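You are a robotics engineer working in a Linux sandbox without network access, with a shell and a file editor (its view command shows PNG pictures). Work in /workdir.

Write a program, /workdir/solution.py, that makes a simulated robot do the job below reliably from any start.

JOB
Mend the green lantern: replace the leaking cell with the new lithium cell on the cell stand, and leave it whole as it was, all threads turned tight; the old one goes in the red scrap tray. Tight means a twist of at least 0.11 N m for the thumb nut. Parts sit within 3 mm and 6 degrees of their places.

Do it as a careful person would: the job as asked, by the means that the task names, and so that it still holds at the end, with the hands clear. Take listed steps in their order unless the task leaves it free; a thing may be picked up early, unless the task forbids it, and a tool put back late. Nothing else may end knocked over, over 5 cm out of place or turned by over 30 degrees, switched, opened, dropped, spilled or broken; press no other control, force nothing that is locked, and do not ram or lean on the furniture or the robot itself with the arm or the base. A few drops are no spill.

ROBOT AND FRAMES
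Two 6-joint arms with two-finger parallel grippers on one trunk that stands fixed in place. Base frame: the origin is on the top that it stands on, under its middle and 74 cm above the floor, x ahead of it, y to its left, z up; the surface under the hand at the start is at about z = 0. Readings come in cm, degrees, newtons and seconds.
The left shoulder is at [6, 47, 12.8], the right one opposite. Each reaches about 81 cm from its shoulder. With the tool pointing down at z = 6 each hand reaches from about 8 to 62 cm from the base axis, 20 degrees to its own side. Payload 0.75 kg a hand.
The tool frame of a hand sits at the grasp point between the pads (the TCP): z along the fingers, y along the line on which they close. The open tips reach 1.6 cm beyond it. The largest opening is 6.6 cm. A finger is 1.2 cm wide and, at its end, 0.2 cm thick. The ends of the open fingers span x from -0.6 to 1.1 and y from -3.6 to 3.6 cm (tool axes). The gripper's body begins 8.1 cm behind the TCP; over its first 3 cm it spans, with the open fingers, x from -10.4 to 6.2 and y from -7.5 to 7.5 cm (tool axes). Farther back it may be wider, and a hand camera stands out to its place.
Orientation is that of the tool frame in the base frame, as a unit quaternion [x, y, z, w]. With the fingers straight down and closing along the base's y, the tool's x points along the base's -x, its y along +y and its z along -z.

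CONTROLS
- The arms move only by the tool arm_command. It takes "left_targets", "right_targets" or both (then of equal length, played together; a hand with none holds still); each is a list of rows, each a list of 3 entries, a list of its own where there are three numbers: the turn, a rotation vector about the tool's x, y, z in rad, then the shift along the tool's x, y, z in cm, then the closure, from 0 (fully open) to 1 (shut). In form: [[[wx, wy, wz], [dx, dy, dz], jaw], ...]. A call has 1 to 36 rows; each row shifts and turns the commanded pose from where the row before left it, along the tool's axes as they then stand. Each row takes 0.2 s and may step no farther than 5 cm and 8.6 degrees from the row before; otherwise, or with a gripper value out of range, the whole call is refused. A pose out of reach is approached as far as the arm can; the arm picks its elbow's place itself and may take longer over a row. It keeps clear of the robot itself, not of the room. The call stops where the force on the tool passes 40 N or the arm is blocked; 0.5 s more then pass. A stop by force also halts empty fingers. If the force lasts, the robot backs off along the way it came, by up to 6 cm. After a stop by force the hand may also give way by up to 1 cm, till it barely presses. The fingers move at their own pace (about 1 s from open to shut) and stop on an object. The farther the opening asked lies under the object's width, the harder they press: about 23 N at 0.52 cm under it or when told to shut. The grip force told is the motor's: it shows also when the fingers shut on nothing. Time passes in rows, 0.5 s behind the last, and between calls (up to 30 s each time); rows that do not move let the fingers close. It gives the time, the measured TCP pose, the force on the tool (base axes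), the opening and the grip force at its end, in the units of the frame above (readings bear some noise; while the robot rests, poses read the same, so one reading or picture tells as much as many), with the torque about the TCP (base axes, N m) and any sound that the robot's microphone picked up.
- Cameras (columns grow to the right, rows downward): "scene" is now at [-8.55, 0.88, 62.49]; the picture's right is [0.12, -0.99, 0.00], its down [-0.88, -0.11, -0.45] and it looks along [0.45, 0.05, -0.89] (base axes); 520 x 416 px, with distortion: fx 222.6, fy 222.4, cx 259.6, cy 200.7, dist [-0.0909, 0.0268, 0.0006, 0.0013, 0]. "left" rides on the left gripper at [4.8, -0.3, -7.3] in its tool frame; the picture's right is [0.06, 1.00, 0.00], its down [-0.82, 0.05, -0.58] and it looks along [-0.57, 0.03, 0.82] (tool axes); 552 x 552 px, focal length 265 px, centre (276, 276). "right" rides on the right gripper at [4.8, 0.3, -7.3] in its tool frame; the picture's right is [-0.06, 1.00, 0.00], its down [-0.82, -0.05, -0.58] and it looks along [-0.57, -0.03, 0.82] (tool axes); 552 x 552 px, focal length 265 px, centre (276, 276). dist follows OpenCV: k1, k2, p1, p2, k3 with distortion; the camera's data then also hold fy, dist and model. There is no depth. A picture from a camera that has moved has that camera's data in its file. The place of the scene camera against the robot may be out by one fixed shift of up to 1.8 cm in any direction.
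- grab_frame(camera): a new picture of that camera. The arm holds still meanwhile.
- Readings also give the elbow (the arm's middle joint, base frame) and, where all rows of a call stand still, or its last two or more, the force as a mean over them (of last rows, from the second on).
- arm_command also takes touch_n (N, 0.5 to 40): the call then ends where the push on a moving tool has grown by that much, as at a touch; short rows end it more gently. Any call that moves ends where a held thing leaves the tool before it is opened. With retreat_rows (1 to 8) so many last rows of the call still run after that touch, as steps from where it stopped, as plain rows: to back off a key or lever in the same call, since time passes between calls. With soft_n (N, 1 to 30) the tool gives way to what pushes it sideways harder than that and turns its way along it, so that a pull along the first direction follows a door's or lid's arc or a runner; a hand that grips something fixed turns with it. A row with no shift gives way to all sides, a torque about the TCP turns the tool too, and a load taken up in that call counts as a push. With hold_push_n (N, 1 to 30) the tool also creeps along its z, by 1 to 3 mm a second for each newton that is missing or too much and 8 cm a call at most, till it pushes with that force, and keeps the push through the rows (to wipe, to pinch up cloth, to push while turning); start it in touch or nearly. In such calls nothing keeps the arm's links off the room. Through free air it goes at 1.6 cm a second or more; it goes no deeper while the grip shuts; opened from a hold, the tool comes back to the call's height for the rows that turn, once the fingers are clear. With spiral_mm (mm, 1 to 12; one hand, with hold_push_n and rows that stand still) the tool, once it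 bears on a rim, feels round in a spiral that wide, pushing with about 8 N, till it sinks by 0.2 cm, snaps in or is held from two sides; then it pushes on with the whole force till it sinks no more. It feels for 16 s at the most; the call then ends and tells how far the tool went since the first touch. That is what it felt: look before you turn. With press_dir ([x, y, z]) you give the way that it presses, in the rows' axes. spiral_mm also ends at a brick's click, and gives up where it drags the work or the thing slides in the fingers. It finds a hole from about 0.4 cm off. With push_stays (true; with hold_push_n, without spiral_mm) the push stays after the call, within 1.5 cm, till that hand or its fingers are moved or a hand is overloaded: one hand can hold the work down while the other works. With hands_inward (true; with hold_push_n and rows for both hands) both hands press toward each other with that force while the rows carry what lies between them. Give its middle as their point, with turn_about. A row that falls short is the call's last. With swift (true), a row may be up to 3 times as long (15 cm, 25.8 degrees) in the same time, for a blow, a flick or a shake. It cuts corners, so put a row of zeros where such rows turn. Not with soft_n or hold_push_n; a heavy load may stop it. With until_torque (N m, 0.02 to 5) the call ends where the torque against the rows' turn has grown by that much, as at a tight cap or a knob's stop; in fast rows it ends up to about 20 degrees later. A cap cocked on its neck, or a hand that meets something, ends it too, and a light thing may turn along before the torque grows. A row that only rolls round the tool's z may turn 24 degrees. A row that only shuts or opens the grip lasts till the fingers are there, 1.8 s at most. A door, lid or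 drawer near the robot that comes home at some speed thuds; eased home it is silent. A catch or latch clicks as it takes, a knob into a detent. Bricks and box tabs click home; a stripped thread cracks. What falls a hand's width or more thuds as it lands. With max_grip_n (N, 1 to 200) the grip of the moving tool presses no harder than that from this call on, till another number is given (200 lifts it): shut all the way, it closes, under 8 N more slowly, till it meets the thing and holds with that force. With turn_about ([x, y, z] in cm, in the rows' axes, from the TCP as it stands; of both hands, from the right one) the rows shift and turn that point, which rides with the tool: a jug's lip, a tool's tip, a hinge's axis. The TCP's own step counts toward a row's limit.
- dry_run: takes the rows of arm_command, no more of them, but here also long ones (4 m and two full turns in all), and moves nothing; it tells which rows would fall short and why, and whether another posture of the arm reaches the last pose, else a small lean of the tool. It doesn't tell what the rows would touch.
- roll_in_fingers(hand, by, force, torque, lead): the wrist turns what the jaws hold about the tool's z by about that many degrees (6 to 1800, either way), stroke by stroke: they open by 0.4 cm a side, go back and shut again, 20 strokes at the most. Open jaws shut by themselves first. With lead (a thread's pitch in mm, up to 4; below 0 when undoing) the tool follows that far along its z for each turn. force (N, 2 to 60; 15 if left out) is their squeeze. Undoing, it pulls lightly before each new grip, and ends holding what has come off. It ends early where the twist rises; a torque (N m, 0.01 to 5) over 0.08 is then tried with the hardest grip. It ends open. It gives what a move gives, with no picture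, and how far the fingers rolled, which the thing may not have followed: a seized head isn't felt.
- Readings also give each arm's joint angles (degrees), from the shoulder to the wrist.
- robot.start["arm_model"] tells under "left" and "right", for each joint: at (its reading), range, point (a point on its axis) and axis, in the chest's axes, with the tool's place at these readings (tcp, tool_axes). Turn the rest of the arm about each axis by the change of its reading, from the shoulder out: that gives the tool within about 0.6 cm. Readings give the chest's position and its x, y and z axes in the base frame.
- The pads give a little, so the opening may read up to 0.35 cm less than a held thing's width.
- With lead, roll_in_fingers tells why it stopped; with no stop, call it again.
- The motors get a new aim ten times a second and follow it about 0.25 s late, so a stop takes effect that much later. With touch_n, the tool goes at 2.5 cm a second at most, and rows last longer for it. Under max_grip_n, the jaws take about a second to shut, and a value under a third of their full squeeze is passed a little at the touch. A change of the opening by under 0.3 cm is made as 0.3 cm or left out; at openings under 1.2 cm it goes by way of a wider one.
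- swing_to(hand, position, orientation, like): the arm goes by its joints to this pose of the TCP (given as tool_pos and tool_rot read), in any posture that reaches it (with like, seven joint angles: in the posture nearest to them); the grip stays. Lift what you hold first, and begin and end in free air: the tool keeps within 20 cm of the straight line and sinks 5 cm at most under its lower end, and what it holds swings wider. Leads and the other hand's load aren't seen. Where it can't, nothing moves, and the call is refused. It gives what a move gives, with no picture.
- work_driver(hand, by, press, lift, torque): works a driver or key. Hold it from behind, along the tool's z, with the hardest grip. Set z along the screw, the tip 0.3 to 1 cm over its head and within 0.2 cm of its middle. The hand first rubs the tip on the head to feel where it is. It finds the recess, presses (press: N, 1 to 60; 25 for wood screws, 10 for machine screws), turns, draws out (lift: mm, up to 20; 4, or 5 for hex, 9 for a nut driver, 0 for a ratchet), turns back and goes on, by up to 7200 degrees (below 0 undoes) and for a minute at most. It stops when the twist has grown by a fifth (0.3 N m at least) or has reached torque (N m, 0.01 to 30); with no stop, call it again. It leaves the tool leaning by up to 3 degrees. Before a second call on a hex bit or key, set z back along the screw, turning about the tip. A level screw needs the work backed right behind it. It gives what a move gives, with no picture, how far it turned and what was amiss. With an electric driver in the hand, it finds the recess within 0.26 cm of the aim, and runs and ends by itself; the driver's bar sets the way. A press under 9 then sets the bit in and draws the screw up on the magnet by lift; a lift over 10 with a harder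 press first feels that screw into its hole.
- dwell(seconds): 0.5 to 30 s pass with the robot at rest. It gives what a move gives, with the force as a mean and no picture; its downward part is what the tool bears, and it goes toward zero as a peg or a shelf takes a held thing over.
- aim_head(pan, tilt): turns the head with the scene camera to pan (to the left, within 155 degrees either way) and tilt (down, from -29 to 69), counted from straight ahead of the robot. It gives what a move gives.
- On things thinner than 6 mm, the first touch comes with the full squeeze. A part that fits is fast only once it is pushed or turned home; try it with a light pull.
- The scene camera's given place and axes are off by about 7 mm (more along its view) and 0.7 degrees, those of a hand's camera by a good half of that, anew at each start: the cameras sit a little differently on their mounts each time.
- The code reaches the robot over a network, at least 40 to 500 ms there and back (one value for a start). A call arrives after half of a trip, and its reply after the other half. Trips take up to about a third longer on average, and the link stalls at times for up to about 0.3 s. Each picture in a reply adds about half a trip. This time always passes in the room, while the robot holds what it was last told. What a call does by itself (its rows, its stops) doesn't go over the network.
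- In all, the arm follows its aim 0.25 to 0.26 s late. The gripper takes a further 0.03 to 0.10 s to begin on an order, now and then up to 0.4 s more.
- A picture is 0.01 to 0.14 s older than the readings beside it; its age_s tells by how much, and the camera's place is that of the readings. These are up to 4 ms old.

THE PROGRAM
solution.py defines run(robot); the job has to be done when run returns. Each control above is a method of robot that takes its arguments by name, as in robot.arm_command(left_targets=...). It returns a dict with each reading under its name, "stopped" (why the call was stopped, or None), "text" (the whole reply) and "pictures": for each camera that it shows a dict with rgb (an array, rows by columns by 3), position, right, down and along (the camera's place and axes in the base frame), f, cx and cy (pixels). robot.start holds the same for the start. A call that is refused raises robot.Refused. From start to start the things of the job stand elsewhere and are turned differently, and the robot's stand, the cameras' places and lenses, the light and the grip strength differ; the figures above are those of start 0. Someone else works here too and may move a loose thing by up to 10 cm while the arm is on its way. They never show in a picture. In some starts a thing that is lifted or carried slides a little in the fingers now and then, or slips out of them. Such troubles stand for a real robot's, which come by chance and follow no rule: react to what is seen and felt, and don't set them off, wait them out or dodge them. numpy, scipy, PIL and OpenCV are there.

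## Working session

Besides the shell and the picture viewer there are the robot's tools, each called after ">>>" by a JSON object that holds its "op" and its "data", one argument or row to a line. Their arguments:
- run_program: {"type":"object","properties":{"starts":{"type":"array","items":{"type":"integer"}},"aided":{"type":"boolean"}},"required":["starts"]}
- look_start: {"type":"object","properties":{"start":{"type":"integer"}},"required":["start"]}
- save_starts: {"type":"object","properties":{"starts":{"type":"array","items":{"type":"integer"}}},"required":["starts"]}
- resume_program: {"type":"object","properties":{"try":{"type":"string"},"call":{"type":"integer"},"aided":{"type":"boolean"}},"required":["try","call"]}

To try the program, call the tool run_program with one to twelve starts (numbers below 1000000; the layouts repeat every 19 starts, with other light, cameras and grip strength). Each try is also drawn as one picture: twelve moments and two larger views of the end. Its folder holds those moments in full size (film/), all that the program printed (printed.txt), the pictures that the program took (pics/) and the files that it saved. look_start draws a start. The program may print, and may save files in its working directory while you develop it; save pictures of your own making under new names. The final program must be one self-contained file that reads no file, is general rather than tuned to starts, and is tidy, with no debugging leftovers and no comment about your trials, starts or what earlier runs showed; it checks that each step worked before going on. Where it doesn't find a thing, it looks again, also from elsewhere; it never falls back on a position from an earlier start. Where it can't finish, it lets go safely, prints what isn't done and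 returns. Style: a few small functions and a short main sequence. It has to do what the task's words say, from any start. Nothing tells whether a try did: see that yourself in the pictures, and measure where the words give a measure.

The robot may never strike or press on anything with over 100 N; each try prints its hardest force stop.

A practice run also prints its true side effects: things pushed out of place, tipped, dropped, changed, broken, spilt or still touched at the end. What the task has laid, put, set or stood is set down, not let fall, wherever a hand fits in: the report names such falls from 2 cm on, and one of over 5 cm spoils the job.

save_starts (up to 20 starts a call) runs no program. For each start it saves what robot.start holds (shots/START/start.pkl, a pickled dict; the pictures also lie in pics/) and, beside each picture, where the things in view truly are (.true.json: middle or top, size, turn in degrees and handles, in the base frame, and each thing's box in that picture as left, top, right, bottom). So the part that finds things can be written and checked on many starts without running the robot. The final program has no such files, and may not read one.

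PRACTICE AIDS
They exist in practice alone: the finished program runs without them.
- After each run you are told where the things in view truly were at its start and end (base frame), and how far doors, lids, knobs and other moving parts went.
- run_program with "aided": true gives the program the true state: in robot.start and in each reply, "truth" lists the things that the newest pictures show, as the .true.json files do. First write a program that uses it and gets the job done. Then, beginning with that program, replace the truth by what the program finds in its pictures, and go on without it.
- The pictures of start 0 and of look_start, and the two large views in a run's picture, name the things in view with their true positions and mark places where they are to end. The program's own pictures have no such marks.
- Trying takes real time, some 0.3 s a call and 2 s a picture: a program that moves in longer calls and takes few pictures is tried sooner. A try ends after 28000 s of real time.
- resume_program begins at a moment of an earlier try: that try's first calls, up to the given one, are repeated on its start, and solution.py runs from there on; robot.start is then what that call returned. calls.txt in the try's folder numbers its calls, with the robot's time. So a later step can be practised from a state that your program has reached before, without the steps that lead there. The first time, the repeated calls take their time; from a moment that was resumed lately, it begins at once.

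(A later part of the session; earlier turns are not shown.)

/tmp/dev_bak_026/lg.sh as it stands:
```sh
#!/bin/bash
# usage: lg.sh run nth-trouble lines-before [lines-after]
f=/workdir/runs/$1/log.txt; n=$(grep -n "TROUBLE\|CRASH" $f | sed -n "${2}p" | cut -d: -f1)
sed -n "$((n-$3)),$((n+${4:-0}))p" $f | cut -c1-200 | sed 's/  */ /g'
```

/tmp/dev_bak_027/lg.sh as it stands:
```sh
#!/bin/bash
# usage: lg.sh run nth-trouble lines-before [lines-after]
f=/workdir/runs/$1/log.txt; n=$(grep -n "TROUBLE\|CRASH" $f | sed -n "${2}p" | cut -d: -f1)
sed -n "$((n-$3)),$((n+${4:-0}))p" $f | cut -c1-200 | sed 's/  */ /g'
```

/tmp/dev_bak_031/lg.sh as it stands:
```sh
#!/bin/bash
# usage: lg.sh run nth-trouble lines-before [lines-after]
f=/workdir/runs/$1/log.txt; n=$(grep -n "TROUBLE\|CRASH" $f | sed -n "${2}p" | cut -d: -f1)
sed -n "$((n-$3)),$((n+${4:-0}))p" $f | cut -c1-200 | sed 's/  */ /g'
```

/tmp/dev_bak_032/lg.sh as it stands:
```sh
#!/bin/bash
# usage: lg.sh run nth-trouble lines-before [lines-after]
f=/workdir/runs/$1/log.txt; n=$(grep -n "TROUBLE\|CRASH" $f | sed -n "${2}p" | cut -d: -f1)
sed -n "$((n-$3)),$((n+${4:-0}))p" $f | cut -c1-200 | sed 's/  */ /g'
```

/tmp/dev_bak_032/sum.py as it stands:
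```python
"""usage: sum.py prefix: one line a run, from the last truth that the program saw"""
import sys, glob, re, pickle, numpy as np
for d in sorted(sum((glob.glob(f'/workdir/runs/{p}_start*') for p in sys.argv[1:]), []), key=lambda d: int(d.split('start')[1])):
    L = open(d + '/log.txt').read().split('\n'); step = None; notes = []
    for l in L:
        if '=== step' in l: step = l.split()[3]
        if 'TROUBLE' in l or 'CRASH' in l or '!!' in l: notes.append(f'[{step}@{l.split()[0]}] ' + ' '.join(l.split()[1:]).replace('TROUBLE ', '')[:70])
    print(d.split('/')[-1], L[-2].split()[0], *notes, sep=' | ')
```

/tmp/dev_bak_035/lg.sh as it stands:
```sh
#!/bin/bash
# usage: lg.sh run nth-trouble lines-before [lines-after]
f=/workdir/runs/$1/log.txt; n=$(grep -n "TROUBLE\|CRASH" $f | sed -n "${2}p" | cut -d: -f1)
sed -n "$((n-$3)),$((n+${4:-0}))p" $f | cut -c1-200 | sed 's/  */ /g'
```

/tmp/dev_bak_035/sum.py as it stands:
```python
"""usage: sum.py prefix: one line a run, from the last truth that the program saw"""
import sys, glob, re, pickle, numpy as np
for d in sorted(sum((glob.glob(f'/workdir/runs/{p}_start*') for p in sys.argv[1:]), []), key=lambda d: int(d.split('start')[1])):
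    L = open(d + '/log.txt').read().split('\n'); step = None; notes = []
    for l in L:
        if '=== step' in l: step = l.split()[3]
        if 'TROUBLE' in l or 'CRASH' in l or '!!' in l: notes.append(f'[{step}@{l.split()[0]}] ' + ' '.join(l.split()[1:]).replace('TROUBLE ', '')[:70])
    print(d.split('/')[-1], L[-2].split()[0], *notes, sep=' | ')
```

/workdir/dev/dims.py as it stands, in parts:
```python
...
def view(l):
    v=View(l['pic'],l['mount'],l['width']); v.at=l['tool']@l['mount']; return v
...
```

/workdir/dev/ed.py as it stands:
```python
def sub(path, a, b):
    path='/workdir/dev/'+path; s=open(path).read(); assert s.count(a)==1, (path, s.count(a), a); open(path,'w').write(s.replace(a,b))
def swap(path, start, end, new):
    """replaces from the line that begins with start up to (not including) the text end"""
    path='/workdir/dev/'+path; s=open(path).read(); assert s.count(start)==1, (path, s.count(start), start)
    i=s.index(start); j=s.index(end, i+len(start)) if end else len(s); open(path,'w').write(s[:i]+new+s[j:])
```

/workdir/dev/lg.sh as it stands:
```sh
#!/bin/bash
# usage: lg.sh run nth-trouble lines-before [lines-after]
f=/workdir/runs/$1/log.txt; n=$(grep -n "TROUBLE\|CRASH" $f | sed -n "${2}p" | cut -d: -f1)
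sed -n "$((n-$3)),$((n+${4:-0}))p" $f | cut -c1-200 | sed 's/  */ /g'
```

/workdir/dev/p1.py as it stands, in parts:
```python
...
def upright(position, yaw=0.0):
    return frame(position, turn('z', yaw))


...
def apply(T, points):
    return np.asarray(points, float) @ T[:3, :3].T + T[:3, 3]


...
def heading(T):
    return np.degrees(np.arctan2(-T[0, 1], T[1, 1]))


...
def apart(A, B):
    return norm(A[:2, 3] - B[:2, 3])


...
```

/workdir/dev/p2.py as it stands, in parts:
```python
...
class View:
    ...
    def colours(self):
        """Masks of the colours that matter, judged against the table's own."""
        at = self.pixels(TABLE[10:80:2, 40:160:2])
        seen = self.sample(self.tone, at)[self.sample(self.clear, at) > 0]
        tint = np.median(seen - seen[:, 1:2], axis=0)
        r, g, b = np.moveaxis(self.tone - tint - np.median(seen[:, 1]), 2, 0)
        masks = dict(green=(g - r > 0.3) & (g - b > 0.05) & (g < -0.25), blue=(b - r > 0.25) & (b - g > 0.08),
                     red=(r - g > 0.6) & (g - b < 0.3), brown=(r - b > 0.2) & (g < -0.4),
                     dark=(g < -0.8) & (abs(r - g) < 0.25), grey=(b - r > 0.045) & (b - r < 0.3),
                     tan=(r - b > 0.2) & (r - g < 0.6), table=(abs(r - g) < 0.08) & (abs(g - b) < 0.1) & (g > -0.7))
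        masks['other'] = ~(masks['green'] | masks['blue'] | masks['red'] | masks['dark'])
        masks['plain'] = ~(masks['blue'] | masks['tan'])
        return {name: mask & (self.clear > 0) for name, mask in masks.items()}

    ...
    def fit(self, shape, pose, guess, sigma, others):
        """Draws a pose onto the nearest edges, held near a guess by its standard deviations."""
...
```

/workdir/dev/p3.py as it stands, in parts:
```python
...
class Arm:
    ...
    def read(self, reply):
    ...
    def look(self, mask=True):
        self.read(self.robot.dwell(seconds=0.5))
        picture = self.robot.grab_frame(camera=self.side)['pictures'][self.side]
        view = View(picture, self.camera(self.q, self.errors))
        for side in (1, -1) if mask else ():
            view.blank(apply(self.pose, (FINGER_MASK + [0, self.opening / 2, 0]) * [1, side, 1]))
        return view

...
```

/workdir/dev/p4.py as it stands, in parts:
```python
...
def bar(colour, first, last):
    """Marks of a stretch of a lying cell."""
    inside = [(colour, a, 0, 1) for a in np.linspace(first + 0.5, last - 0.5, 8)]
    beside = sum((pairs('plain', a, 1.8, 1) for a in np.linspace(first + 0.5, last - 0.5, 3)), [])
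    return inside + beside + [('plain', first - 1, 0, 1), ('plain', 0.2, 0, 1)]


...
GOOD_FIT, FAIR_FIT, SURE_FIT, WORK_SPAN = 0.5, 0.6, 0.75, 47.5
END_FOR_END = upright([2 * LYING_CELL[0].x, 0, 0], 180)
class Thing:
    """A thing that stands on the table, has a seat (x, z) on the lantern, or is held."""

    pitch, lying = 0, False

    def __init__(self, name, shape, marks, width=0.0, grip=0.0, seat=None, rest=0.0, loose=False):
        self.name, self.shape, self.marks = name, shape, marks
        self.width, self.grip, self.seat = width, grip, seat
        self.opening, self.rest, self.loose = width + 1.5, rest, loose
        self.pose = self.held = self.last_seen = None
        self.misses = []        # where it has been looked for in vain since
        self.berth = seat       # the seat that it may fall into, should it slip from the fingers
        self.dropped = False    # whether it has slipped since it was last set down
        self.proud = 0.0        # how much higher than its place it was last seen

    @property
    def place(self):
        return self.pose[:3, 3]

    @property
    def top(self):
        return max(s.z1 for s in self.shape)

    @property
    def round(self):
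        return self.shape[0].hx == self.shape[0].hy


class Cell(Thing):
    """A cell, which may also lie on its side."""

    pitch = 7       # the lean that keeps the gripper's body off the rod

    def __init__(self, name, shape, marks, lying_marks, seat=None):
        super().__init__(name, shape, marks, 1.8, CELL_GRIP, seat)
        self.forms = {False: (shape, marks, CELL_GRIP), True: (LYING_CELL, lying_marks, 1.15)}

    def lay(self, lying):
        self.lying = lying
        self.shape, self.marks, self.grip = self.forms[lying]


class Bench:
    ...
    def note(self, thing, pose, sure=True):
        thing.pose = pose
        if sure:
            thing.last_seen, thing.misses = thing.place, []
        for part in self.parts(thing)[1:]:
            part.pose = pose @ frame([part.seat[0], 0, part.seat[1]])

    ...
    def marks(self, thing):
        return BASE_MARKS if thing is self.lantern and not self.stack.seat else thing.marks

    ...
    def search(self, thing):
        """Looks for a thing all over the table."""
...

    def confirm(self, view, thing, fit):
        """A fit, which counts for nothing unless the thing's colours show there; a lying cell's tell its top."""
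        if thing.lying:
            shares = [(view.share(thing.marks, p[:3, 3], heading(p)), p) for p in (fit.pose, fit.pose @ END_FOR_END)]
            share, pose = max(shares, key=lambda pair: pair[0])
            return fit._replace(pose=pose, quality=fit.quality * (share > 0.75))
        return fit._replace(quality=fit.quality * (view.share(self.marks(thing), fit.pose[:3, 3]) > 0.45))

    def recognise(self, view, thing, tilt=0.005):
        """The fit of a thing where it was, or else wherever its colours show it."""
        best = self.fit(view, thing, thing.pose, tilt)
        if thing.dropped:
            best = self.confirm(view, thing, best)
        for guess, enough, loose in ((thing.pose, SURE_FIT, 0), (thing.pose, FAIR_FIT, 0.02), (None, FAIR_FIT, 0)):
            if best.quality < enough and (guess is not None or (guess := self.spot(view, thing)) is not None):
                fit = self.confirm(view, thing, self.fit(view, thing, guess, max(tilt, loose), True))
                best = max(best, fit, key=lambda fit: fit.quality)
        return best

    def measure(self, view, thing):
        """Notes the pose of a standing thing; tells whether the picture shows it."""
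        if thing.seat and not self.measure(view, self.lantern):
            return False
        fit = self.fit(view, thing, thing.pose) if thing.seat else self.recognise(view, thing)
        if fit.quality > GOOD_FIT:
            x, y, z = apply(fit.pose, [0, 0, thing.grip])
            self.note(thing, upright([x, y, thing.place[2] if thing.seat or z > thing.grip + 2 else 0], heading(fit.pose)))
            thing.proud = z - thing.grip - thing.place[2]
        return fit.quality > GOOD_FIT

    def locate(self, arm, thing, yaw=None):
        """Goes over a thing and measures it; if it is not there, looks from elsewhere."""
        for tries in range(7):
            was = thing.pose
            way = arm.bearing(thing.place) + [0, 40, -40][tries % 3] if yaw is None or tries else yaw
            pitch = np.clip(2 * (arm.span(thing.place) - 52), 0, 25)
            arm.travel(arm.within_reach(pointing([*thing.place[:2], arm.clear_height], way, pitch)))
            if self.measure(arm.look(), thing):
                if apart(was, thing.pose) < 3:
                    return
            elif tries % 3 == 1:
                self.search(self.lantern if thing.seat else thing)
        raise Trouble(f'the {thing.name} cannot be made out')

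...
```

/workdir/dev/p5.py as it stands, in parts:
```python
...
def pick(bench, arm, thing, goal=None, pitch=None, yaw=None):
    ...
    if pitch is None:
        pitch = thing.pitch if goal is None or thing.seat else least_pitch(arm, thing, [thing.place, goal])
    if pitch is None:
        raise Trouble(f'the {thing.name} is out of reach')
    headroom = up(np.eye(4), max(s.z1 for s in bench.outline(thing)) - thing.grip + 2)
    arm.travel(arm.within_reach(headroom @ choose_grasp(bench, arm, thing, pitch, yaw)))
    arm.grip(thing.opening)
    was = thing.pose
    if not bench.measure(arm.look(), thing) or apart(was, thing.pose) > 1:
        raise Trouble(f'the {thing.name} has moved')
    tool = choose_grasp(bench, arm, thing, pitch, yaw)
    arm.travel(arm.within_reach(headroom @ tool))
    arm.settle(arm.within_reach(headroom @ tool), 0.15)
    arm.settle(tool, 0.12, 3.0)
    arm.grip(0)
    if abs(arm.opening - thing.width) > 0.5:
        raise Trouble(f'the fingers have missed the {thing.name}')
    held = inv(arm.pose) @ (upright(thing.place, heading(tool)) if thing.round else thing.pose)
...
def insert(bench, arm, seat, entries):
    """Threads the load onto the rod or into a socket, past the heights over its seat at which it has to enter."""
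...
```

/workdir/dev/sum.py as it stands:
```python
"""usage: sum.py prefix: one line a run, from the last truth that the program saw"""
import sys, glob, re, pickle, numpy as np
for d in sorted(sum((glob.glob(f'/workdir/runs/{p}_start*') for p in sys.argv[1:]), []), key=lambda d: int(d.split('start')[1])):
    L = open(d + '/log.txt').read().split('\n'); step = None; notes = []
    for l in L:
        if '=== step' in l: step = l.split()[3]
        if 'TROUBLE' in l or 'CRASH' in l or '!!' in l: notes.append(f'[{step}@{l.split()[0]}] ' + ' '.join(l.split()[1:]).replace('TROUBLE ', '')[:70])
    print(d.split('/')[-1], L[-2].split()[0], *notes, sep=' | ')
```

```bash
cd /workdir && python3 dev/sum.py 038; dev/lg.sh 038_start93 2 22; echo ------; dev/lg.sh 038_start97 2 16; echo; dev/lg.sh 038_start97 3 12
```

```text
038_start88 | 808 | [5@252] !! arm_command None heard: thud | [5@254] the leaking cell has slipped from the fingers | [5@258] the leaking cell has slipped from the fingers
038_start89 | 801 | [6@424] the new cell has slipped from the fingers | [6@428] the new cell has slipped from the fingers | [9@602] the thumb nut has moved
038_start90 | 896 | [6@431] the new cell has slipped from the fingers | [6@435] the new cell has slipped from the fingers
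038_start91 | 750 | [6@371] the new cell has slipped from the fingers | [6@377] the new cell has slipped from the fingers
038_start92 | 682 | [5@259] the leaking cell has slipped from the fingers | [5@261] the leaking cell has slipped from the fingers | [9@515] the thumb nut has moved
038_start93 | 336 | [5@248] the leaking cell has slipped from the fingers | [5@252] the leaking cell has slipped from the fingers | [5@274] the leaking cell has moved | [5@292] the leaking cell has moved | [5@310] the leaking cell has moved | [5@328] the leaking cell has moved
038_start94 | 1093 | [6@368] the new cell has slipped from the fingers | [6@374] the new cell has slipped from the fingers | [6@448] something is in the way of the right hand | [6@526] the new cell has moved | [6@715] !! arm_command stopped in row 9 (right hand): the held thing left the  | [6@715] the new cell has slipped from the fingers | [6@721] the new cell has slipped from the fingers
038_start95 | 834 | [5@309] !! arm_command None heard: thud, thud | [5@311] the leaking cell has slipped from the fingers | [5@315] the leaking cell has slipped from the fingers
038_start96 | 859 | [6@375] !! arm_command None heard: thud | [6@377] the new cell has slipped from the fingers | [6@381] the new cell has slipped from the fingers
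038_start97 | 954 | [5@313] !! arm_command None heard: thud, thud | [5@315] the leaking cell has slipped from the fingers | [5@319] the leaking cell has slipped from the fingers | [5@384] the leaking cell has moved | [5@408] the leaking cell has moved | [5@432] the leaking cell has moved
 228 l grip 6.6 -> 6.6 0.1 [25.94 -5.61 19.2 ]
 229 l move [18.21 12.84 19.5 ] err [ 0.03 -0.09 -0.09] [ 0.1 -0.2 -0.1] F [0.2, -1.0, -0.5] w 6.6
 231 fit #34 n7 q 0.89 [16.39 13.99 -0.07] d [ 0.04 0.13 -0.07] yaw -28.98 lean 0.33
 231 measure lantern True [16.37 14.06 0. ] -28.98 None proud -0.07 true [15.9, 14.0] z0.0 yaw -29.0 tilt 0
 231 fit #34 n2 q 0.91 [18.21 13. 0.45] d [-0.01 -0.04 -0.05] yaw -28.98 lean 0.01
 231 measure leaking cell True [18.21 12.99 0.5 ] -28.98 [2.12 0.5 ] proud -0.05 true [17.7, 12.9] z0.5 yaw -29.0 tilt 0
 232 l move [18.09 13.06 19.5 ] err [-0.03 -0.02 -0.07] [-0.1 -0.1 0.1] F [-0.4, 0.9, -1.1] w 6.6
 233 l move [18.09 13.06 10.02] err [ 0.03 -0.1 0.18] [-0.1 0.2 0.1] F [0.7, -1.5, 0.9] w 6.6
 234 l grip 3.3 -> 3.3 0.0 [18.11 12.97 10.19]
 236 fit #35 n7 q 0.84 [16.38 13.94 -0.06] d [ 0.01 -0.12 -0.06] yaw -28.95 lean 0.23
 236 measure lantern True [16.43 13.92 0. ] -28.95 None proud -0.06 true [15.9, 14.0] z0.0 yaw -29.0 tilt 0
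 236 fit #35 n2 q 0.95 [18.3 12.88 0.51] d [ 0.02 -0.02 0.01] yaw -28.95 lean 0.01
 236 measure leaking cell True [18.3 12.88 0.5 ] -28.95 [2.12 0.5 ] proud 0.01 true [17.7, 12.9] z0.5 yaw -29.0 tilt 0
 237 l move [18.18 12.94 10.02] err [-0.01 0.01 -0.02] [0.1 0.2 0.2] F [0.7, -0.6, -1.1] w 3.3
 238 l move [18.18 12.94 10.02] err [-0.03 0.02 -0.01] [ 0.1 0.1 -0.1] F [0.3, 0.8, 0.1] w 3.3
 239 l move [18.18 12.94 7.12] err [0.12 0.09 0.02] [0. 0.2 0.1] F [0.1, 0.5, -1.1] w 3.3
 240 l move [18.18 12.94 7.12] err [0. 0.06 0.01] [ 0. -0. 0.2] F [-0.6, 1.8, -0.5] w 3.3
 241 l grip 0 -> 1.65 27.5 [18.19 12.98 7.14]
 242 l move [18.18 12.94 9.12] err [ 0.07 0.02 -0.25] [ 0.3 -0.2 -0.2] F [0.3, -0.8, -2.3] w 1.65
 244 hold leaking cell [0.24 0.01 0.87] axis [-6.95 0.01] true [17.8, 12.9] z2.3 yaw -29.0 tilt 0 est [18.37 12.92 5.52] z 2.29 w 1.65
 245 INJECT leaking cell scrap_old_cell 7.66
 248 TROUBLE the leaking cell has slipped from the fingers
 252 TROUBLE the leaking cell has slipped from the fingers
------
 300 l grip 3.3 -> 3.31 0.1 [23.93 1.78 9.98]
 302 fit #47 n7 q 0.83 [22.73 3.31 -0.07] d [-0. -0.02 -0.07] yaw -52.9 lean 0.2
 302 measure lantern True [22.76 3.28 0. ] -52.9 None proud -0.07 true [22.6, 3.3] z0.0 yaw -53.0 tilt 0
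 302 fit #47 n2 q 0.92 [24.06 1.57 0.5 ] d [ 0.02 -0.02 0. ] yaw -52.9 lean 0.02
 302 measure leaking cell True [24.06 1.57 0.5 ] -52.9 [2.12 0.5 ] proud 0.0 true [23.9, 1.6] z0.5 yaw -53.0 tilt 0
 303 l move [23.96 1.66 10.02] err [-0.03 0.1 0.13] [ 0.1 -0. 0.2] F [-0.8, 0.5, 0.7] w 3.31
 304 l move [23.96 1.66 10.02] err [ 0.02 -0.03 -0.05] [ 0.1 -0. 0.2] F [-1.8, 2.8, -1.2] w 3.31
 305 l move [23.96 1.66 7.12] err [-0.02 0.02 -0.03] [-0. 0. 0.1] F [-1.0, 1.2, -1.1] w 3.31
 306 l grip 0 -> 1.66 25.0 [23.96 1.67 7.12]
 307 l move [23.96 1.66 9.12] err [ 0.08 -0.06 -0.43] [ 0.1 -0.4 0. ] F [0.9, -3.8, -0.6] w 1.66
 309 hold leaking cell [0.34 0. 2.02] axis [-6.99 0.01] true [23.9, 1.6] z1.0 yaw -48.0 tilt 1 est [24.11 1.58 4.17] z 0.94 w 1.66
 310 l move [24.05 1.61 15.54] err [ 0.02 0.16 -0.02] [ 0.2 -0.4 -0. ] F [-2.5, 3.6, -1.9] w 1.66
 311 l move [26.74 -1.15 15.53] err [-0.06 0.09 0.27] [-0.1 0.3 -0. ] F [-1.9, 4.9, -2.1] w 1.66
 312 INJECT leaking cell scrap_old_cell 16.48
 313 !! arm_command None heard: thud, thud
 315 TROUBLE the leaking cell has slipped from the fingers
 319 TROUBLE the leaking cell has slipped from the fingers

 372 r move [ 32.01 -47. 25. ] err [-0.21 0.18 -0.21] [-0.4 0. -0.3] F [0.6, 0.7, -1.2] w 6.6
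 374 free place leaking cell [ 15. -19.5 0. ]
 375 r grip 6.6 -> 6.6 0.1 [ 31.79 -46.82 24.83]
 376 r move [18.58 -4.73 19.5 ] err [ 0.11 -0.01 -0.09] [0.5 0.6 0.2] F [-0.4, 0.7, -0.1] w 6.6
 378 fit #64 n1 q 0.83 [18.97 -3.92 -0.02] d [ 0.39 0.81 -0.02] yaw 42.42 lean 0.0
 378 measure leaking cell True [18.97 -3.92 0. ] 42.42 None proud -0.02 true [16.6, -6.3] z-0.2 yaw -48.0 tilt 90
 380 r move [18.89 -4.03 19.5 ] err [ 0.11 0.02 -0.14] [-0.3 0. 0.2] F [1.4, 5.3, 2.1] w 6.6
 381 r move [18.89 -4.03 3.82] err [0. 0.2 0.08] [-0.1 0.2 0.2] F [0.9, 1.5, 0.4] w 6.6
 382 r grip 3.3 -> 3.31 0.0 [18.86 -3.87 3.76]
 384 fit #65 n1 q 0.67 [18.81 -4.21 -0.11] d [-0.16 -0.29 -0.11] yaw 42.67 lean 0.03
 384 fit #65 n1 wide q 0.74 [17.9 -5.06 -0.3 ] d [-1.07 -1.14 -0.3 ] yaw 42.83 lean 0.05
 384 measure leaking cell True [17.9 -5.06 0. ] 42.83 None proud -0.3 true [16.6, -6.3] z-0.2 yaw -48.0 tilt 90
 384 TROUBLE the leaking cell has moved
```

```bash
cd /workdir && grep -n "TROUBLE" runs/038_start93/log.txt | head -3; awk '$1>=252 && $1<=276' runs/038_start93/log.txt | cut -c1-170 | sed 's/  */ /g'; python3 dev/view.py 038_start97 /tmp/a.png 64 65 --size 552 --cols 2
```

```text
270: 248 TROUBLE the leaking cell has slipped from the fingers
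271: 252 TROUBLE the leaking cell has slipped from the fingers
302: 274 TROUBLE the leaking cell has moved
 252 TROUBLE the leaking cell has slipped from the fingers
 253 l grip 3.15 -> 3.1 0.0 [18.26 12.96 14.33]
 254 l move [18.26 12.96 19.5 ] err [ 0.04 0.01 -0.07] [ 0.1 -0. 0.2] F [1.0, -2.6, -0.5] w 3.1
 255 l move [18.37 12.96 19.5 ] err [-0.09 0. 0. ] [-0.2 -0.2 0. ] F [-0.2, -1.6, 0.3] w 3.1
 257 fit #39 n7 q 0.82 [16.39 13.93 -0.12] d [-0.04 0.01 -0.12] yaw -28.82 lean 0.68
 257 measure lantern True [16.4 14.09 0. ] -28.82 None proud -0.12 true [15.9, 14.0] z0.0 yaw -29.0 tilt 0
 257 fit #39 n2 q 0.61 [18.04 13.43 0.42] d [-0.22 0.36 -0.08] yaw -28.82 lean 0.02
 257 measure leaking cell True [18.03 13.43 0.5 ] -28.82 [2.12 0.5 ] proud -0.08 true [7.4, -0.7] z-0.2 yaw -31.0 tilt 90
 258 l grip 4.6 -> 4.59 0.0 [18.24 12.96 19.51]
 259 l move [18.24 12.96 19.51] err [0. 0.01 0.01] [-0. -0. -0.] F [1.0, -1.1, 0.5] w 4.59
 260 r grip 8.1 -> 6.6 0.0 [ 31.92 -47.06 25.09]
 261 r move [ 31.92 -47.06 25.09] err [ 0. -0. 0.01] [ 0. -0. -0.] F [0.6, -0.4, -0.3] w 6.6
 261 === step 5 scrap_old_cell clock 500.4
 262 r move [ 31.99 -47. 25. ] err [ 0.01 0. -0.04] [-0.2 0.1 0. ] F [0.1, 0.1, 0.6] w 6.6
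 263 l move [25.81 -4.94 19.5 ] err [-0.1 0.02 0.17] [ 0.1 0.1 -0.2] F [-0.7, -0.8, 0.3] w 4.59
 265 fit #40 n1 q 0.93 [25.85 -4.88 0.12] d [0.04 0.06 0.12] yaw -7.1 lean 0.14
 265 measure tray True [25.85 -4.88 0. ] -7.1 None proud 0.12 true [25.4, -5.0] z0.0 yaw -7.0 tilt 0
 266 l grip 6.6 -> 6.6 0.0 [25.72 -4.93 19.69]
 267 l move [18.03 13.43 19.5 ] err [ 0.03 -0.03 -0. ] [-0. -0.3 -0.2] F [0.2, -1.0, 0.8] w 6.6
 269 fit #41 n7 q 0.77 [16.4 13.94 -0.11] d [ 0. -0.14 -0.11] yaw -28.81 lean 0.67
 269 measure lantern True [16.41 14.1 0. ] -28.81 None proud -0.11 true [15.9, 14.0] z0.0 yaw -29.0 tilt 0
 269 fit #41 n2 q 0.65 [18.03 13.49 0.42] d [-0.24 0.41 -0.08] yaw -28.81 lean 0.02
 269 measure leaking cell True [18.02 13.49 0.5 ] -28.81 [2.12 0.5 ] proud -0.08 true [7.4, -0.7] z-0.2 yaw -31.0 tilt 90
 270 l move [17.9 13.56 19.5 ] err [-0.14 -0.02 -0.01] [-0. -0.3 -0.2] F [0.2, -0.4, 0.0] w 6.6
 271 l move [17.9 13.56 10.02] err [-0.06 -0.03 0.14] [-0.1 0. -0. ] F [0.8, 0.9, -0.3] w 6.6
 272 l grip 3.3 -> 3.3 0.1 [17.84 13.53 10.17]
 274 fit #42 n7 q 0.74 [16.38 13.94 -0.02] d [-0.03 -0.16 -0.02] yaw -28.86 lean 0.12
 274 fit #42 n7 wide q 0.74 [16.39 13.94 0. ] d [-0.02 -0.16 0. ] yaw -28.87 lean 0.15
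 274 measure lantern True [16.42 13.94 0. ] -28.87 None proud 0.0 true [15.9, 14.0] z0.0 yaw -29.0 tilt 0
 274 fit #42 n2 q 0.27 [18.77 12.68 0.45] d [ 0.49 -0.24 -0.05] yaw -28.87 lean 0.03
 274 measure leaking cell False [18.28 12.91 0.5 ] -28.87 [2.12 0.5 ] proud -0.08 true [7.4, -0.7] z-0.2 yaw -31.0 tilt 90
 274 TROUBLE the leaking cell has moved
 275 l grip 4.8 -> 4.79 0.0 [17.85 13.52 10.16]
 276 l move [17.85 13.52 19.5 ] err [-0.03 -0.01 -0.23] [ 0.2 -0.1 0.2] F [-1.1, 1.8, -1.1] w 4.79
```

View /tmp/a.png

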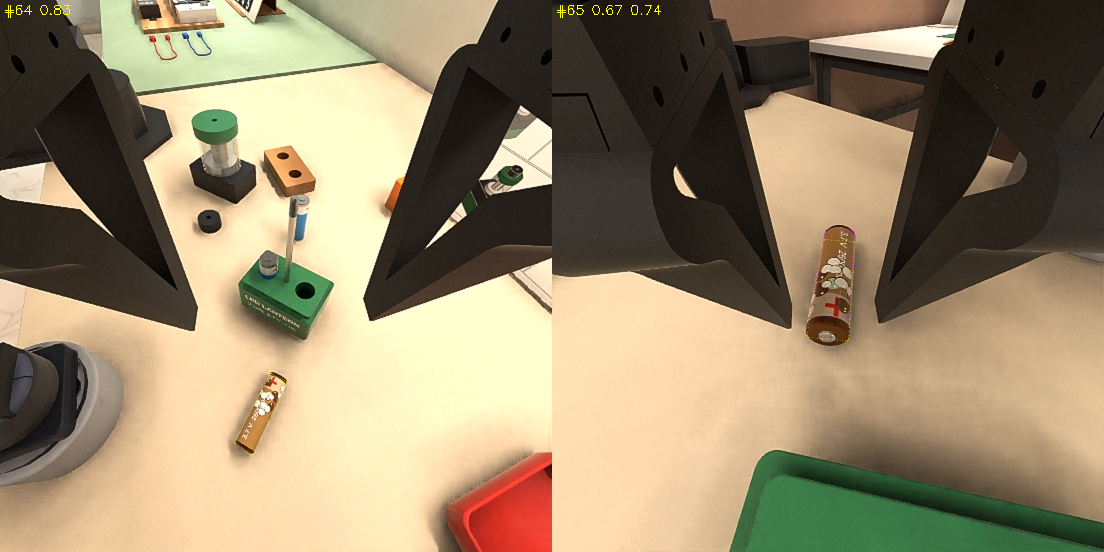

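```bash
cd /workdir && cat > /tmp/q.py <<'EOF'
import glob,re,collections,numpy as np
Q=collections.defaultdict(list)
for d in glob.glob('/workdir/runs/03[2-8]_start*'):
    try: L=open(d+'/log.txt').read().split('\n')
    except: continue
    for a,b in zip(L,L[1:]):
        m=re.search(r'measure (leaking cell|new cell|thumb nut|cover|hood|globe|diode tower|reflector disc) (True|False) \[.*?\] \S+ (None|\[.*?\])',b)
        q=re.search(r'fit #\d+ n\d+ +(wide)? *q (\S+)',a)
        if m and q and m[3]!='None': Q[m[1]].append((float(q[2]),d.split('/')[-1],b.split()[0]))
for k,v in Q.items():
    v.sort(); print(k,len(v),np.percentile([x[0] for x in v],[1,5,25,50]).round(2),v[:9])
EOF
python3 /tmp/q.py; dev/lg.sh 038_start94 3 14; echo; dev/lg.sh 038_start94 4 10
```

```text
thumb nut 1025 [0.7  0.74 0.8  0.83] [(0.66, '034_start63', '619'), (0.66, '035_start68', '638'), (0.68, '034_start63', '672'), (0.68, '035_start68', '658'), (0.68, '036_start78', '119'), (0.68, '036_start86', '70'), (0.68, '036_start86', '80'), (0.69, '034_start63', '703'), (0.7, '034_start63', '662')]
cover 172 [0.61 0.7  0.84 0.88] [(0.57, '033_start58', '250'), (0.6, '033_start58', '291'), (0.62, '033_start58', '270'), (0.62, '033_start58', '286'), (0.64, '033_start58', '265'), (0.64, '036_start85', '564'), (0.65, '033_start59', '700'), (0.66, '033_start58', '233'), (0.69, '033_start58', '245')]
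leaking cell 120 [0.32 0.6  0.85 0.89] [(0.27, '038_start93', '274'), (0.32, '038_start93', '328'), (0.34, '038_start93', '310'), (0.37, '038_start93', '292'), (0.38, '036_start84', '258'), (0.39, '036_start84', '260'), (0.61, '038_start93', '257'), (0.64, '036_start85', '301'), (0.65, '038_start93', '269')]
new cell 51 [0.64 0.66 0.73 0.78] [(0.63, '032_start55', '312'), (0.64, '036_start85', '467'), (0.66, '038_start91', '403'), (0.66, '038_start91', '408'), (0.67, '034_start64', '512'), (0.69, '038_start94', '795'), (0.71, '034_start63', '474'), (0.71, '036_start79', '405'), (0.71, '036_start80', '403')]
reflector disc 6 [0.65 0.67 0.75 0.76] [(0.64, '036_start86', '684'), (0.75, '034_start61', '806'), (0.76, '034_start59', '814'), (0.77, '034_start57', '831'), (0.79, '034_start65', '782'), (0.94, '034_start62', '697')]
diode tower 19 [0.41 0.41 0.46 0.63] [(0.41, '033_start59', '758'), (0.41, '033_start59', '783'), (0.42, '033_start59', '780'), (0.44, '033_start59', '824'), (0.45, '033_start59', '761'), (0.46, '033_start59', '802'), (0.46, '033_start59', '827'), (0.48, '033_start59', '805'), (0.57, '033_start61', '715')]
globe 6 [0.77 0.78 0.81 0.84] [(0.77, '034_start65', '906'), (0.81, '036_start86', '853'), (0.82, '034_start59', '944'), (0.87, '034_start57', '959'), (0.89, '034_start62', '859'), (0.9, '034_start61', '924')]
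hood 7 [0.62 0.64 0.81 0.9 ] [(0.61, '033_start62', '678'), (0.72, '036_start86', '968'), (0.9, '034_start57', '1286'), (0.9, '034_start61', '1236'), (0.94, '034_start59', '1034'), (0.95, '034_start62', '1280'), (0.95, '034_start65', '972')]
 436 r move [15.18 0.65 19.5 ] err [ 0.05 -0.08 -0.22] [ 0.1 0.1 -0. ] F [0.5, -0.8, -1.4] w 6.57
 437 r move [16.94 -5.34 19.5 ] err [-0.14 0.04 0.11] [-0.1 -0.3 -0.2] F [0.4, 2.0, -0.5] w 6.57
 439 fit #72 n1 q 0.79 [16.51 -4.23 0.02] d [-0.43 1.11 0.02] yaw -76.16 lean 0.01
 439 measure new cell True [16.51 -4.23 0. ] -76.16 None proud 0.02 true [15.5, -1.9] z-0.2 yaw 13.0 tilt 90
 440 r move [16.66 -4.82 19.5 ] err [ 0. -0.09 0.12] [-0. 0.1 0.1] F [0.6, 1.4, -0.2] w 6.57
 441 r move [16.66 -4.82 3.61] err [0.11 0.07 0.33] [-0.2 0.3 -0.3] F [-0.1, -0.7, 0.1] w 6.57
 442 r grip 3.3 -> 3.25 0.1 [16.7 -4.73 3.96]
 444 fit #73 n1 q 0.68 [16.6 -4.01 -0.06] d [ 0.09 0.22 -0.06] yaw -76.3 lean 0.01
 444 fit #73 n1 wide q 0.52 [16.63 -4.01 -0.03] d [ 0.11 0.22 -0.03] yaw -74.79 lean 0.0
 444 measure new cell True [16.6 -4.01 0. ] -76.3 None proud -0.06 true [15.5, -1.9] z-0.2 yaw 13.0 tilt 90
 445 r move [16.74 -4.6 3.61] err [-0.04 -0.04 0.1 ] [ 0. 0. -0.] F [-0.7, -0.4, -1.1] w 3.25
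 446 r move [16.74 -4.6 3.61] err [0.08 0.01 0.11] [-0.2 0. -0. ] F [-0.2, -1.4, 0.1] w 3.25
 447 r move [16.74 -4.6 1.86] err [-0.1 0.28 0.77] [-0.2 1. -0.4] F [-1.3, -1.2, 8.7] w 3.25
 448 r move [16.74 -4.6 1.86] err [0.02 0.28 0.74] [-0.6 0.9 -0.6] F [-1.0, -1.7, 9.5] w 3.25
 448 TROUBLE something is in the way of the right hand

 518 r grip 6.6 -> 6.6 0.0 [ 31.91 -46.92 24.79]
 519 r move [16.49 -4.26 19.5 ] err [ 0.21 -0.05 -0.14] [0.3 0.5 0.1] F [-0.5, -0.4, -0.2] w 6.6
 521 fit #81 n1 q 0.79 [16.53 -4.32 -0.01] d [ 0.03 -0.05 -0.01] yaw -76.24 lean 0.02
 521 measure new cell True [16.53 -4.32 0. ] -76.24 None proud -0.01 true [15.5, -1.9] z-0.2 yaw 13.0 tilt 90
 522 r move [16.56 -4.45 19.5 ] err [-0.02 0.06 -0.07] [ 0.1 -0.1 0.2] F [-0.4, 1.2, 0.1] w 6.6
 523 r move [16.56 -4.45 3.82] err [ 0. -0.07 -0.09] [-0. -0. 0.2] F [0.0, -1.3, -1.3] w 6.6
 524 r grip 3.3 -> 3.29 0.0 [16.59 -4.52 3.75]
 526 fit #82 n1 q 0.59 [16.61 -4.55 -0.07] d [ 0.08 -0.23 -0.07] yaw -76.34 lean 0.02
 526 fit #82 n1 wide q 0.6 [16.68 -4.53 -0.47] d [ 0.16 -0.21 -0.47] yaw -75.99 lean 0.05
 526 measure new cell True [15.49 0.26 0. ] 104.01 None proud -0.48 true [15.5, -1.9] z-0.2 yaw 13.0 tilt 90
 526 TROUBLE the new cell has moved
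```

```bash
cd /workdir && awk '$1>=376 && $1<=520' runs/038_start94/log.txt | grep -v "move\|grip\|fit #" | cut -c1-170 | sed 's/  */ /g'; python3 dev/view.py 038_start94 /tmp/a.png 72 73 --size 552 --cols 2
```

```text
 379 spot [44.75 -8. 0. ] 1.0
 379 measure new cell False [ 43.67 -15.34 0. ] 164.58 None proud -0.07 true [44.3, -6.6] z-0.3 yaw -8.0 tilt 90
 381 === step 6 fit_new_cell clock 841.6
 385 measure new cell False [ 43.67 -15.34 0. ] 164.58 None proud -0.07 true [44.3, -6.6] z-0.3 yaw -8.0 tilt 90
 388 measure new cell True [44.99 -3.79 0. ] 82.03 None proud 0.08 true [44.3, -6.6] z-0.3 yaw -8.0 tilt 90
 391 measure new cell True [45.15 -4.2 0. ] 82.01 None proud -0.13 true [44.3, -6.6] z-0.3 yaw -8.0 tilt 90
 396 free place new cell [15. 0.5 0. ]
 400 measure new cell True [45.16 -3.96 0. ] 82.53 None proud 0.29 true [44.3, -6.6] z-0.3 yaw -8.0 tilt 90
 405 measure new cell True [45.26 -4.01 0. ] 81.72 None proud 0.32 true [44.3, -6.6] z-0.3 yaw -8.0 tilt 90
 418 hold new cell [-0.01 0.03 0.63] axis [-6.93 0.03] true [44.3, -6.7] z1.3 yaw -8.0 tilt 90 est [45.24 -3.88 2.2 ] z 1.75 w 1.67
 424 hold new cell [-0.01 0.03 0.63] axis [-6.93 0.03] true [15.2, -2.1] z1.8 yaw 14.0 tilt 90 est [15.03 0.58 2.76] z 2.31 w 1.67
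 426 r PUSH [15.05 0.42 2.56] err [-0.03 0.1 0.13] [ 0.1 -0.3 0.1] F [0.3, 0.7, -0.1] w 1.67
 427 r PUSH [15.05 0.42 2.11] err [-0.05 0.05 0.21] [ 0.1 -0.3 -0.1] F [-0.6, -0.1, -0.8] w 1.67
 428 r PUSH [15.05 0.42 1.67] err [0.04 0.13 0.26] [ 0.3 -0.4 0. ] F [0.2, 2.3, 1.4] w 1.67
 429 r PUSH [15.05 0.42 1.22] err [0.09 0.25 0.68] [ 0.5 -0.8 0. ] F [0.5, 1.0, 6.8] w 1.67
 430 r PUSH [15.14 0.67 1.9 ] err [ 0.04 -0. 0.02] [ 0.1 0. -0. ] F [0.4, -1.8, -0.8] w 1.67
 434 measure new cell True [16.94 -5.34 0. ] -76.59 None proud -0.01 true [15.5, -1.9] z-0.2 yaw 13.0 tilt 90
 439 measure new cell True [16.51 -4.23 0. ] -76.16 None proud 0.02 true [15.5, -1.9] z-0.2 yaw 13.0 tilt 90
 444 measure new cell True [16.6 -4.01 0. ] -76.3 None proud -0.06 true [15.5, -1.9] z-0.2 yaw 13.0 tilt 90
 448 TROUBLE something is in the way of the right hand
 452 === step 6 fit_new_cell clock 1008.7
 457 measure new cell True [16.49 -4.26 0. ] -76.17 None proud -0.03 true [15.5, -1.9] z-0.2 yaw 13.0 tilt 90
 461 free place cover [ 13. -20.5 0. ]
 465 measure cover True [ 23.52 -11.67 0. ] 64.48 None proud -0.03 true [23.0, -11.8] z0.0 yaw 63.0 tilt 0
 469 measure cover True [ 23.54 -11.69 0. ] 63.7 None proud 0.03 true [23.0, -11.8] z0.0 yaw 63.0 tilt 0
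 476 hold cover [ 0.38 -0. 0.94] axis [ 0.14 -0.07] true [23.0, -11.9] z1.7 yaw 63.0 tilt 0 est [ 23.52 -11.85 3.47] z 1.77 w 5.49
 488 hold cover [ 0.38 -0. 0.94] axis [ 0.14 -0.07] true [23.0, -11.9] z16.4 yaw 63.0 tilt 0 est [ 23.51 -11.83 18.27] z 16.57 w 5.49
 501 hold cover [ 0.38 -0. 0.94] axis [ 0.14 -0.07] true [12.4, -20.4] z2.0 yaw 75.0 tilt 0 est [ 12.98 -20.44 3.73] z 2.03 w 5.49
 503 r PUSH [ 13.09 -20.13 4.2 ] err [-0.07 -0.05 -0.02] [-0. -0.1 -0.4] F [-1.4, -1.2, -1.3] w 5.49
 504 r PUSH [ 13.09 -20.13 3.78] err [ 0.03 -0.09 -0.05] [ 0.1 -0.1 -0. ] F [0.4, -0.5, -2.4] w 5.49
 505 r PUSH [ 13.09 -20.13 3.37] err [-0.03 -0.08 0.2 ] [-0.1 -0.4 -0.2] F [-0.8, -1.6, -0.2] w 5.49
 506 r PUSH [ 13.09 -20.13 2.95] err [-0.02 0.07 0.6 ] [-0.2 -0.8 -0.3] F [-2.3, -5.1, 10.1] w 5.49
 507 r PUSH [ 13.07 -20.06 3.55] err [0.03 0.01 0.01] [ 0.1 -0. 0.1] F [0.5, 0.2, -1.3] w 5.49
 511 measure cover True [ 12.96 -20.32 0. ] 76.16 None proud -0.01 true [12.5, -20.3] z0.0 yaw 75.0 tilt 0
 517 free place new cell [27. -3.5 0. ]
```

View /tmp/a.png

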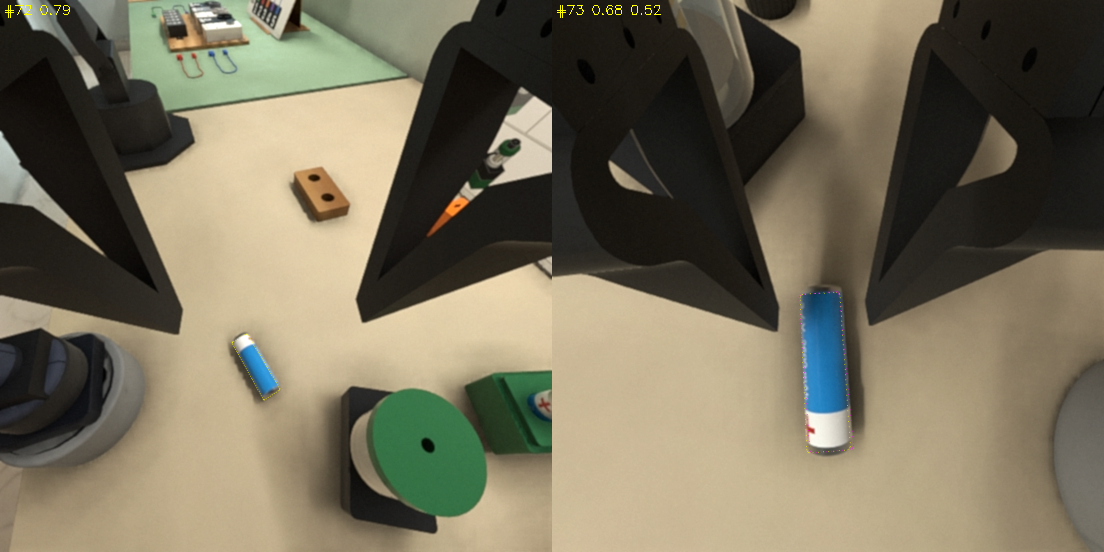

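```bash
cd /workdir && cat > /tmp/q.py <<'EOF'
import glob,re,collections,numpy as np
Q=collections.defaultdict(list)
for d in glob.glob('/workdir/runs/03[2-8]_start*'):
    try: L=open(d+'/log.txt').read().split('\n')
    except: continue
    for a,b in zip(L,L[1:]):
        m=re.search(r'measure (leaking cell|new cell|thumb nut|cover|hood|globe|diode tower|reflector disc) (True|False) \[.*?\] \S+ (None|\[.*?\])',b)
        q=re.search(r'fit #\d+ n\d+ +(wide)? *q (\S+) \[.*?\] d \[(.*?)\]',a)
        if m and q and m[3]!='None' and m[2]=='True':
            v=np.array(q[3].split(),float); Q[m[1]].append((round(float(np.hypot(*v[:2])),2),d.split('/')[-1],b.split()[0]))
for k,v in Q.items():
    v.sort(reverse=True); print(k,len(v),np.percentile([x[0] for x in v],[50,90,99]).round(2),v[:7])
EOF
python3 /tmp/q.py
```

```text
thumb nut 1025 [0.03 0.08 0.11] [(0.13, '038_start92', '140'), (0.13, '034_start64', '195'), (0.13, '032_start47', '197'), (0.12, '038_start96', '725'), (0.12, '038_start96', '722'), (0.12, '038_start92', '136'), (0.12, '038_start92', '130')]
cover 172 [0.05 0.11 0.16] [(0.19, '035_start66', '236'), (0.16, '035_start74', '177'), (0.16, '034_start63', '212'), (0.15, '036_start81', '173'), (0.15, '034_start63', '200'), (0.15, '032_start47', '239'), (0.14, '036_start82', '171')]
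leaking cell 114 [0.04 0.07 0.45] [(0.48, '038_start93', '269'), (0.45, '038_start93', '305'), (0.42, '038_start93', '257'), (0.41, '038_start93', '287'), (0.39, '038_start93', '323'), (0.09, '036_start78', '292'), (0.09, '034_start63', '313')]
new cell 51 [0.06 0.16 0.22] [(0.24, '038_start88', '547'), (0.19, '036_start82', '405'), (0.18, '038_start92', '407'), (0.17, '036_start85', '467'), (0.17, '033_start57', '464'), (0.16, '035_start69', '337'), (0.16, '034_start63', '474')]
reflector disc 6 [0.1  0.12 0.15] [(0.15, '034_start62', '697'), (0.1, '036_start86', '684'), (0.1, '034_start65', '782'), (0.1, '034_start57', '831'), (0.08, '034_start61', '806'), (0.03, '034_start59', '814')]
diode tower 11 [0.05 0.18 0.19] [(0.19, '033_start61', '715'), (0.18, '033_start61', '680'), (0.16, '034_start65', '845'), (0.09, '036_start86', '747'), (0.06, '033_start62', '608'), (0.05, '034_start57', '906'), (0.05, '033_start57', '733')]
globe 6 [0.01 0.02 0.02] [(0.02, '036_start86', '853'), (0.02, '034_start59', '944'), (0.01, '034_start65', '906'), (0.01, '034_start62', '859'), (0.01, '034_start61', '924'), (0.01, '034_start57', '959')]
hood 7 [0.01 0.11 0.15] [(0.16, '033_start62', '678'), (0.07, '036_start86', '968'), (0.01, '034_start65', '972'), (0.01, '034_start62', '1280'), (0.01, '034_start61', '1236'), (0.01, '034_start59', '1034'), (0.0, '034_start57', '1286')]
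```

```bash
cd /workdir && cat > /tmp/e2.py <<'EOF'
import sys; sys.path.insert(0,'/workdir/dev')
from ed import *
sub('p4.py', "    pitch, lying = 0, False\n", "    pitch, leeway, lying = 0, 1.0, False\n")
sub('p4.py', "    pitch = 7       # the lean that keeps the gripper's body off the rod\n",
 "    pitch = 7           # the lean that keeps the gripper's body off the rod\n"
 "    leeway = 0.32       # what shows farther off its seat is the empty socket\n")
swap('p4.py', "        if fit.quality > GOOD_FIT:\n            x, y, z", "    def locate(", '''        if fit.quality < GOOD_FIT or (thing.seat and apart(fit.pose, thing.pose) > thing.leeway):
            return False
        x, y, z = apply(fit.pose, [0, 0, thing.grip])
        self.note(thing, upright([x, y, thing.place[2] if thing.seat or z > thing.grip + 2 else 0], heading(fit.pose)))
        thing.proud = z - thing.grip - thing.place[2]
        return True

''')
sub('p4.py', "inside = [(colour, a, 0, 1) for a", "inside = [(colour, a, 0, 1.5) for a")
sub('p4.py', "[('plain', first - 1, 0, 1), ('plain', 0.2, 0, 1)]", "[('plain', first - 1, 0, 1), ('plain', 0.2, 0, 1.5)]")
swap('p4.py', "    def confirm(self, view, thing, fit):", "    def recognise(", '''    def confirm(self, view, thing, fit):
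        """A fit, which counts for nothing unless the thing's colours show there; a fallen cell's tell its top."""
        if thing.lying:
            poses = [fit.pose, fit.pose @ END_FOR_END] if thing.dropped else [fit.pose]
            share, pose = max(((view.share(thing.marks, p[:3, 3], heading(p)), p) for p in poses), key=lambda pair: pair[0])
            return fit._replace(pose=pose, quality=fit.quality * (share > 0.7))
        return fit._replace(quality=fit.quality * (view.share(self.marks(thing), fit.pose[:3, 3]) > 0.45))

''')
sub('p5.py', "    if not bench.measure(arm.look(), thing) or apart(was, thing.pose) > 1:\n", "    if not thing.lying and (not bench.measure(arm.look(), thing) or apart(was, thing.pose) > 1):\n")
sub('p2.py', "        tint = np.median(", "        if len(seen) < 50:\n            seen = self.tone[self.clear > 0]\n        tint = np.median(")
EOF
python3 /tmp/e2.py; sed -n '/^def set_down/,/^def peck/p' dev/p5.py; dev/lg.sh 038_start94 6 12
```

```text
def set_down(bench, arm, place):
    """Stands the load on the table or in the tray."""
    thing = arm.load
    yaws = arm.bearing(place) + np.array(SIDES[:5]) - (0 if thing.lying else heading(inv(thing.held)))
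    tool = bench.roomiest(arm, thing, [bring(arm, upright(place, yaw)) for yaw in yaws])
    if tool is None:
        raise Trouble(f'the place for the {thing.name} is out of reach')
    pose = tool @ thing.held
    arm.travel(up(tool, 2))
    check_hold(bench, arm)
    arm.settle(up(bring(arm, pose), 1), 0.2)
    lower(arm, pose)
    release(bench, arm)
    if not bench.measure(arm.look(), thing):
        raise Trouble(f'the {thing.name} does not stand where it was put')


def peck(bench, arm, pose, entry):
 707 r move [18.56 2.79 9.37] err [ 0.14 0.09 -0.11] [ 0.3 -0.1 -0.1] F [0.6, 2.6, -0.1] w 3.29
 708 r move [18.56 2.79 9.37] err [ 0.01 -0.09 -0.32] [-0.1 0.4 -0. ] F [0.4, 2.8, 0.4] w 3.29
 709 r move [18.56 2.79 9.37] err [ 0.08 -0.01 0.01] [ 0.2 0.1 -0.2] F [0.4, 3.0, -0.3] w 3.29
 710 r move [18.56 2.79 6.62] err [ 0.07 -0.1 0.15] [0.1 0. 0.1] F [0.1, -0.7, -0.6] w 3.29
 711 r move [18.56 2.79 6.62] err [0.03 0.1 0.19] [-0.1 -0.5 0.2] F [0.2, 1.4, -0.5] w 3.29
 712 r move [18.56 2.79 6.62] err [ 0.04 -0.11 0.21] [ 0.2 0.2 -0.2] F [-0.6, -5.5, -1.6] w 3.29
 713 r move [18.56 2.79 6.62] err [ 0.05 0.06 -0.1 ] [ 0.1 -0.1 -0. ] F [0.7, 1.1, -0.1] w 3.29
 714 r grip 0 -> 1.67 20.2 [18.61 2.76 6.53]
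 715 !! arm_command stopped in row 9 (right hand): the held thing left the tool; the commanded pose is now the measured one
 715 TROUBLE the new cell has slipped from the fingers
 716 l grip 4.79 -> 4.77 0.1 [31.81 47. 24.88]
 717 l move [31.81 47. 24.88] err [-0. -0.01 -0.05] [ 0.3 -0.1 -0.1] F [3.8, 0.0, 2.1] w 4.77
 721 TROUBLE the new cell has slipped from the fingers
```

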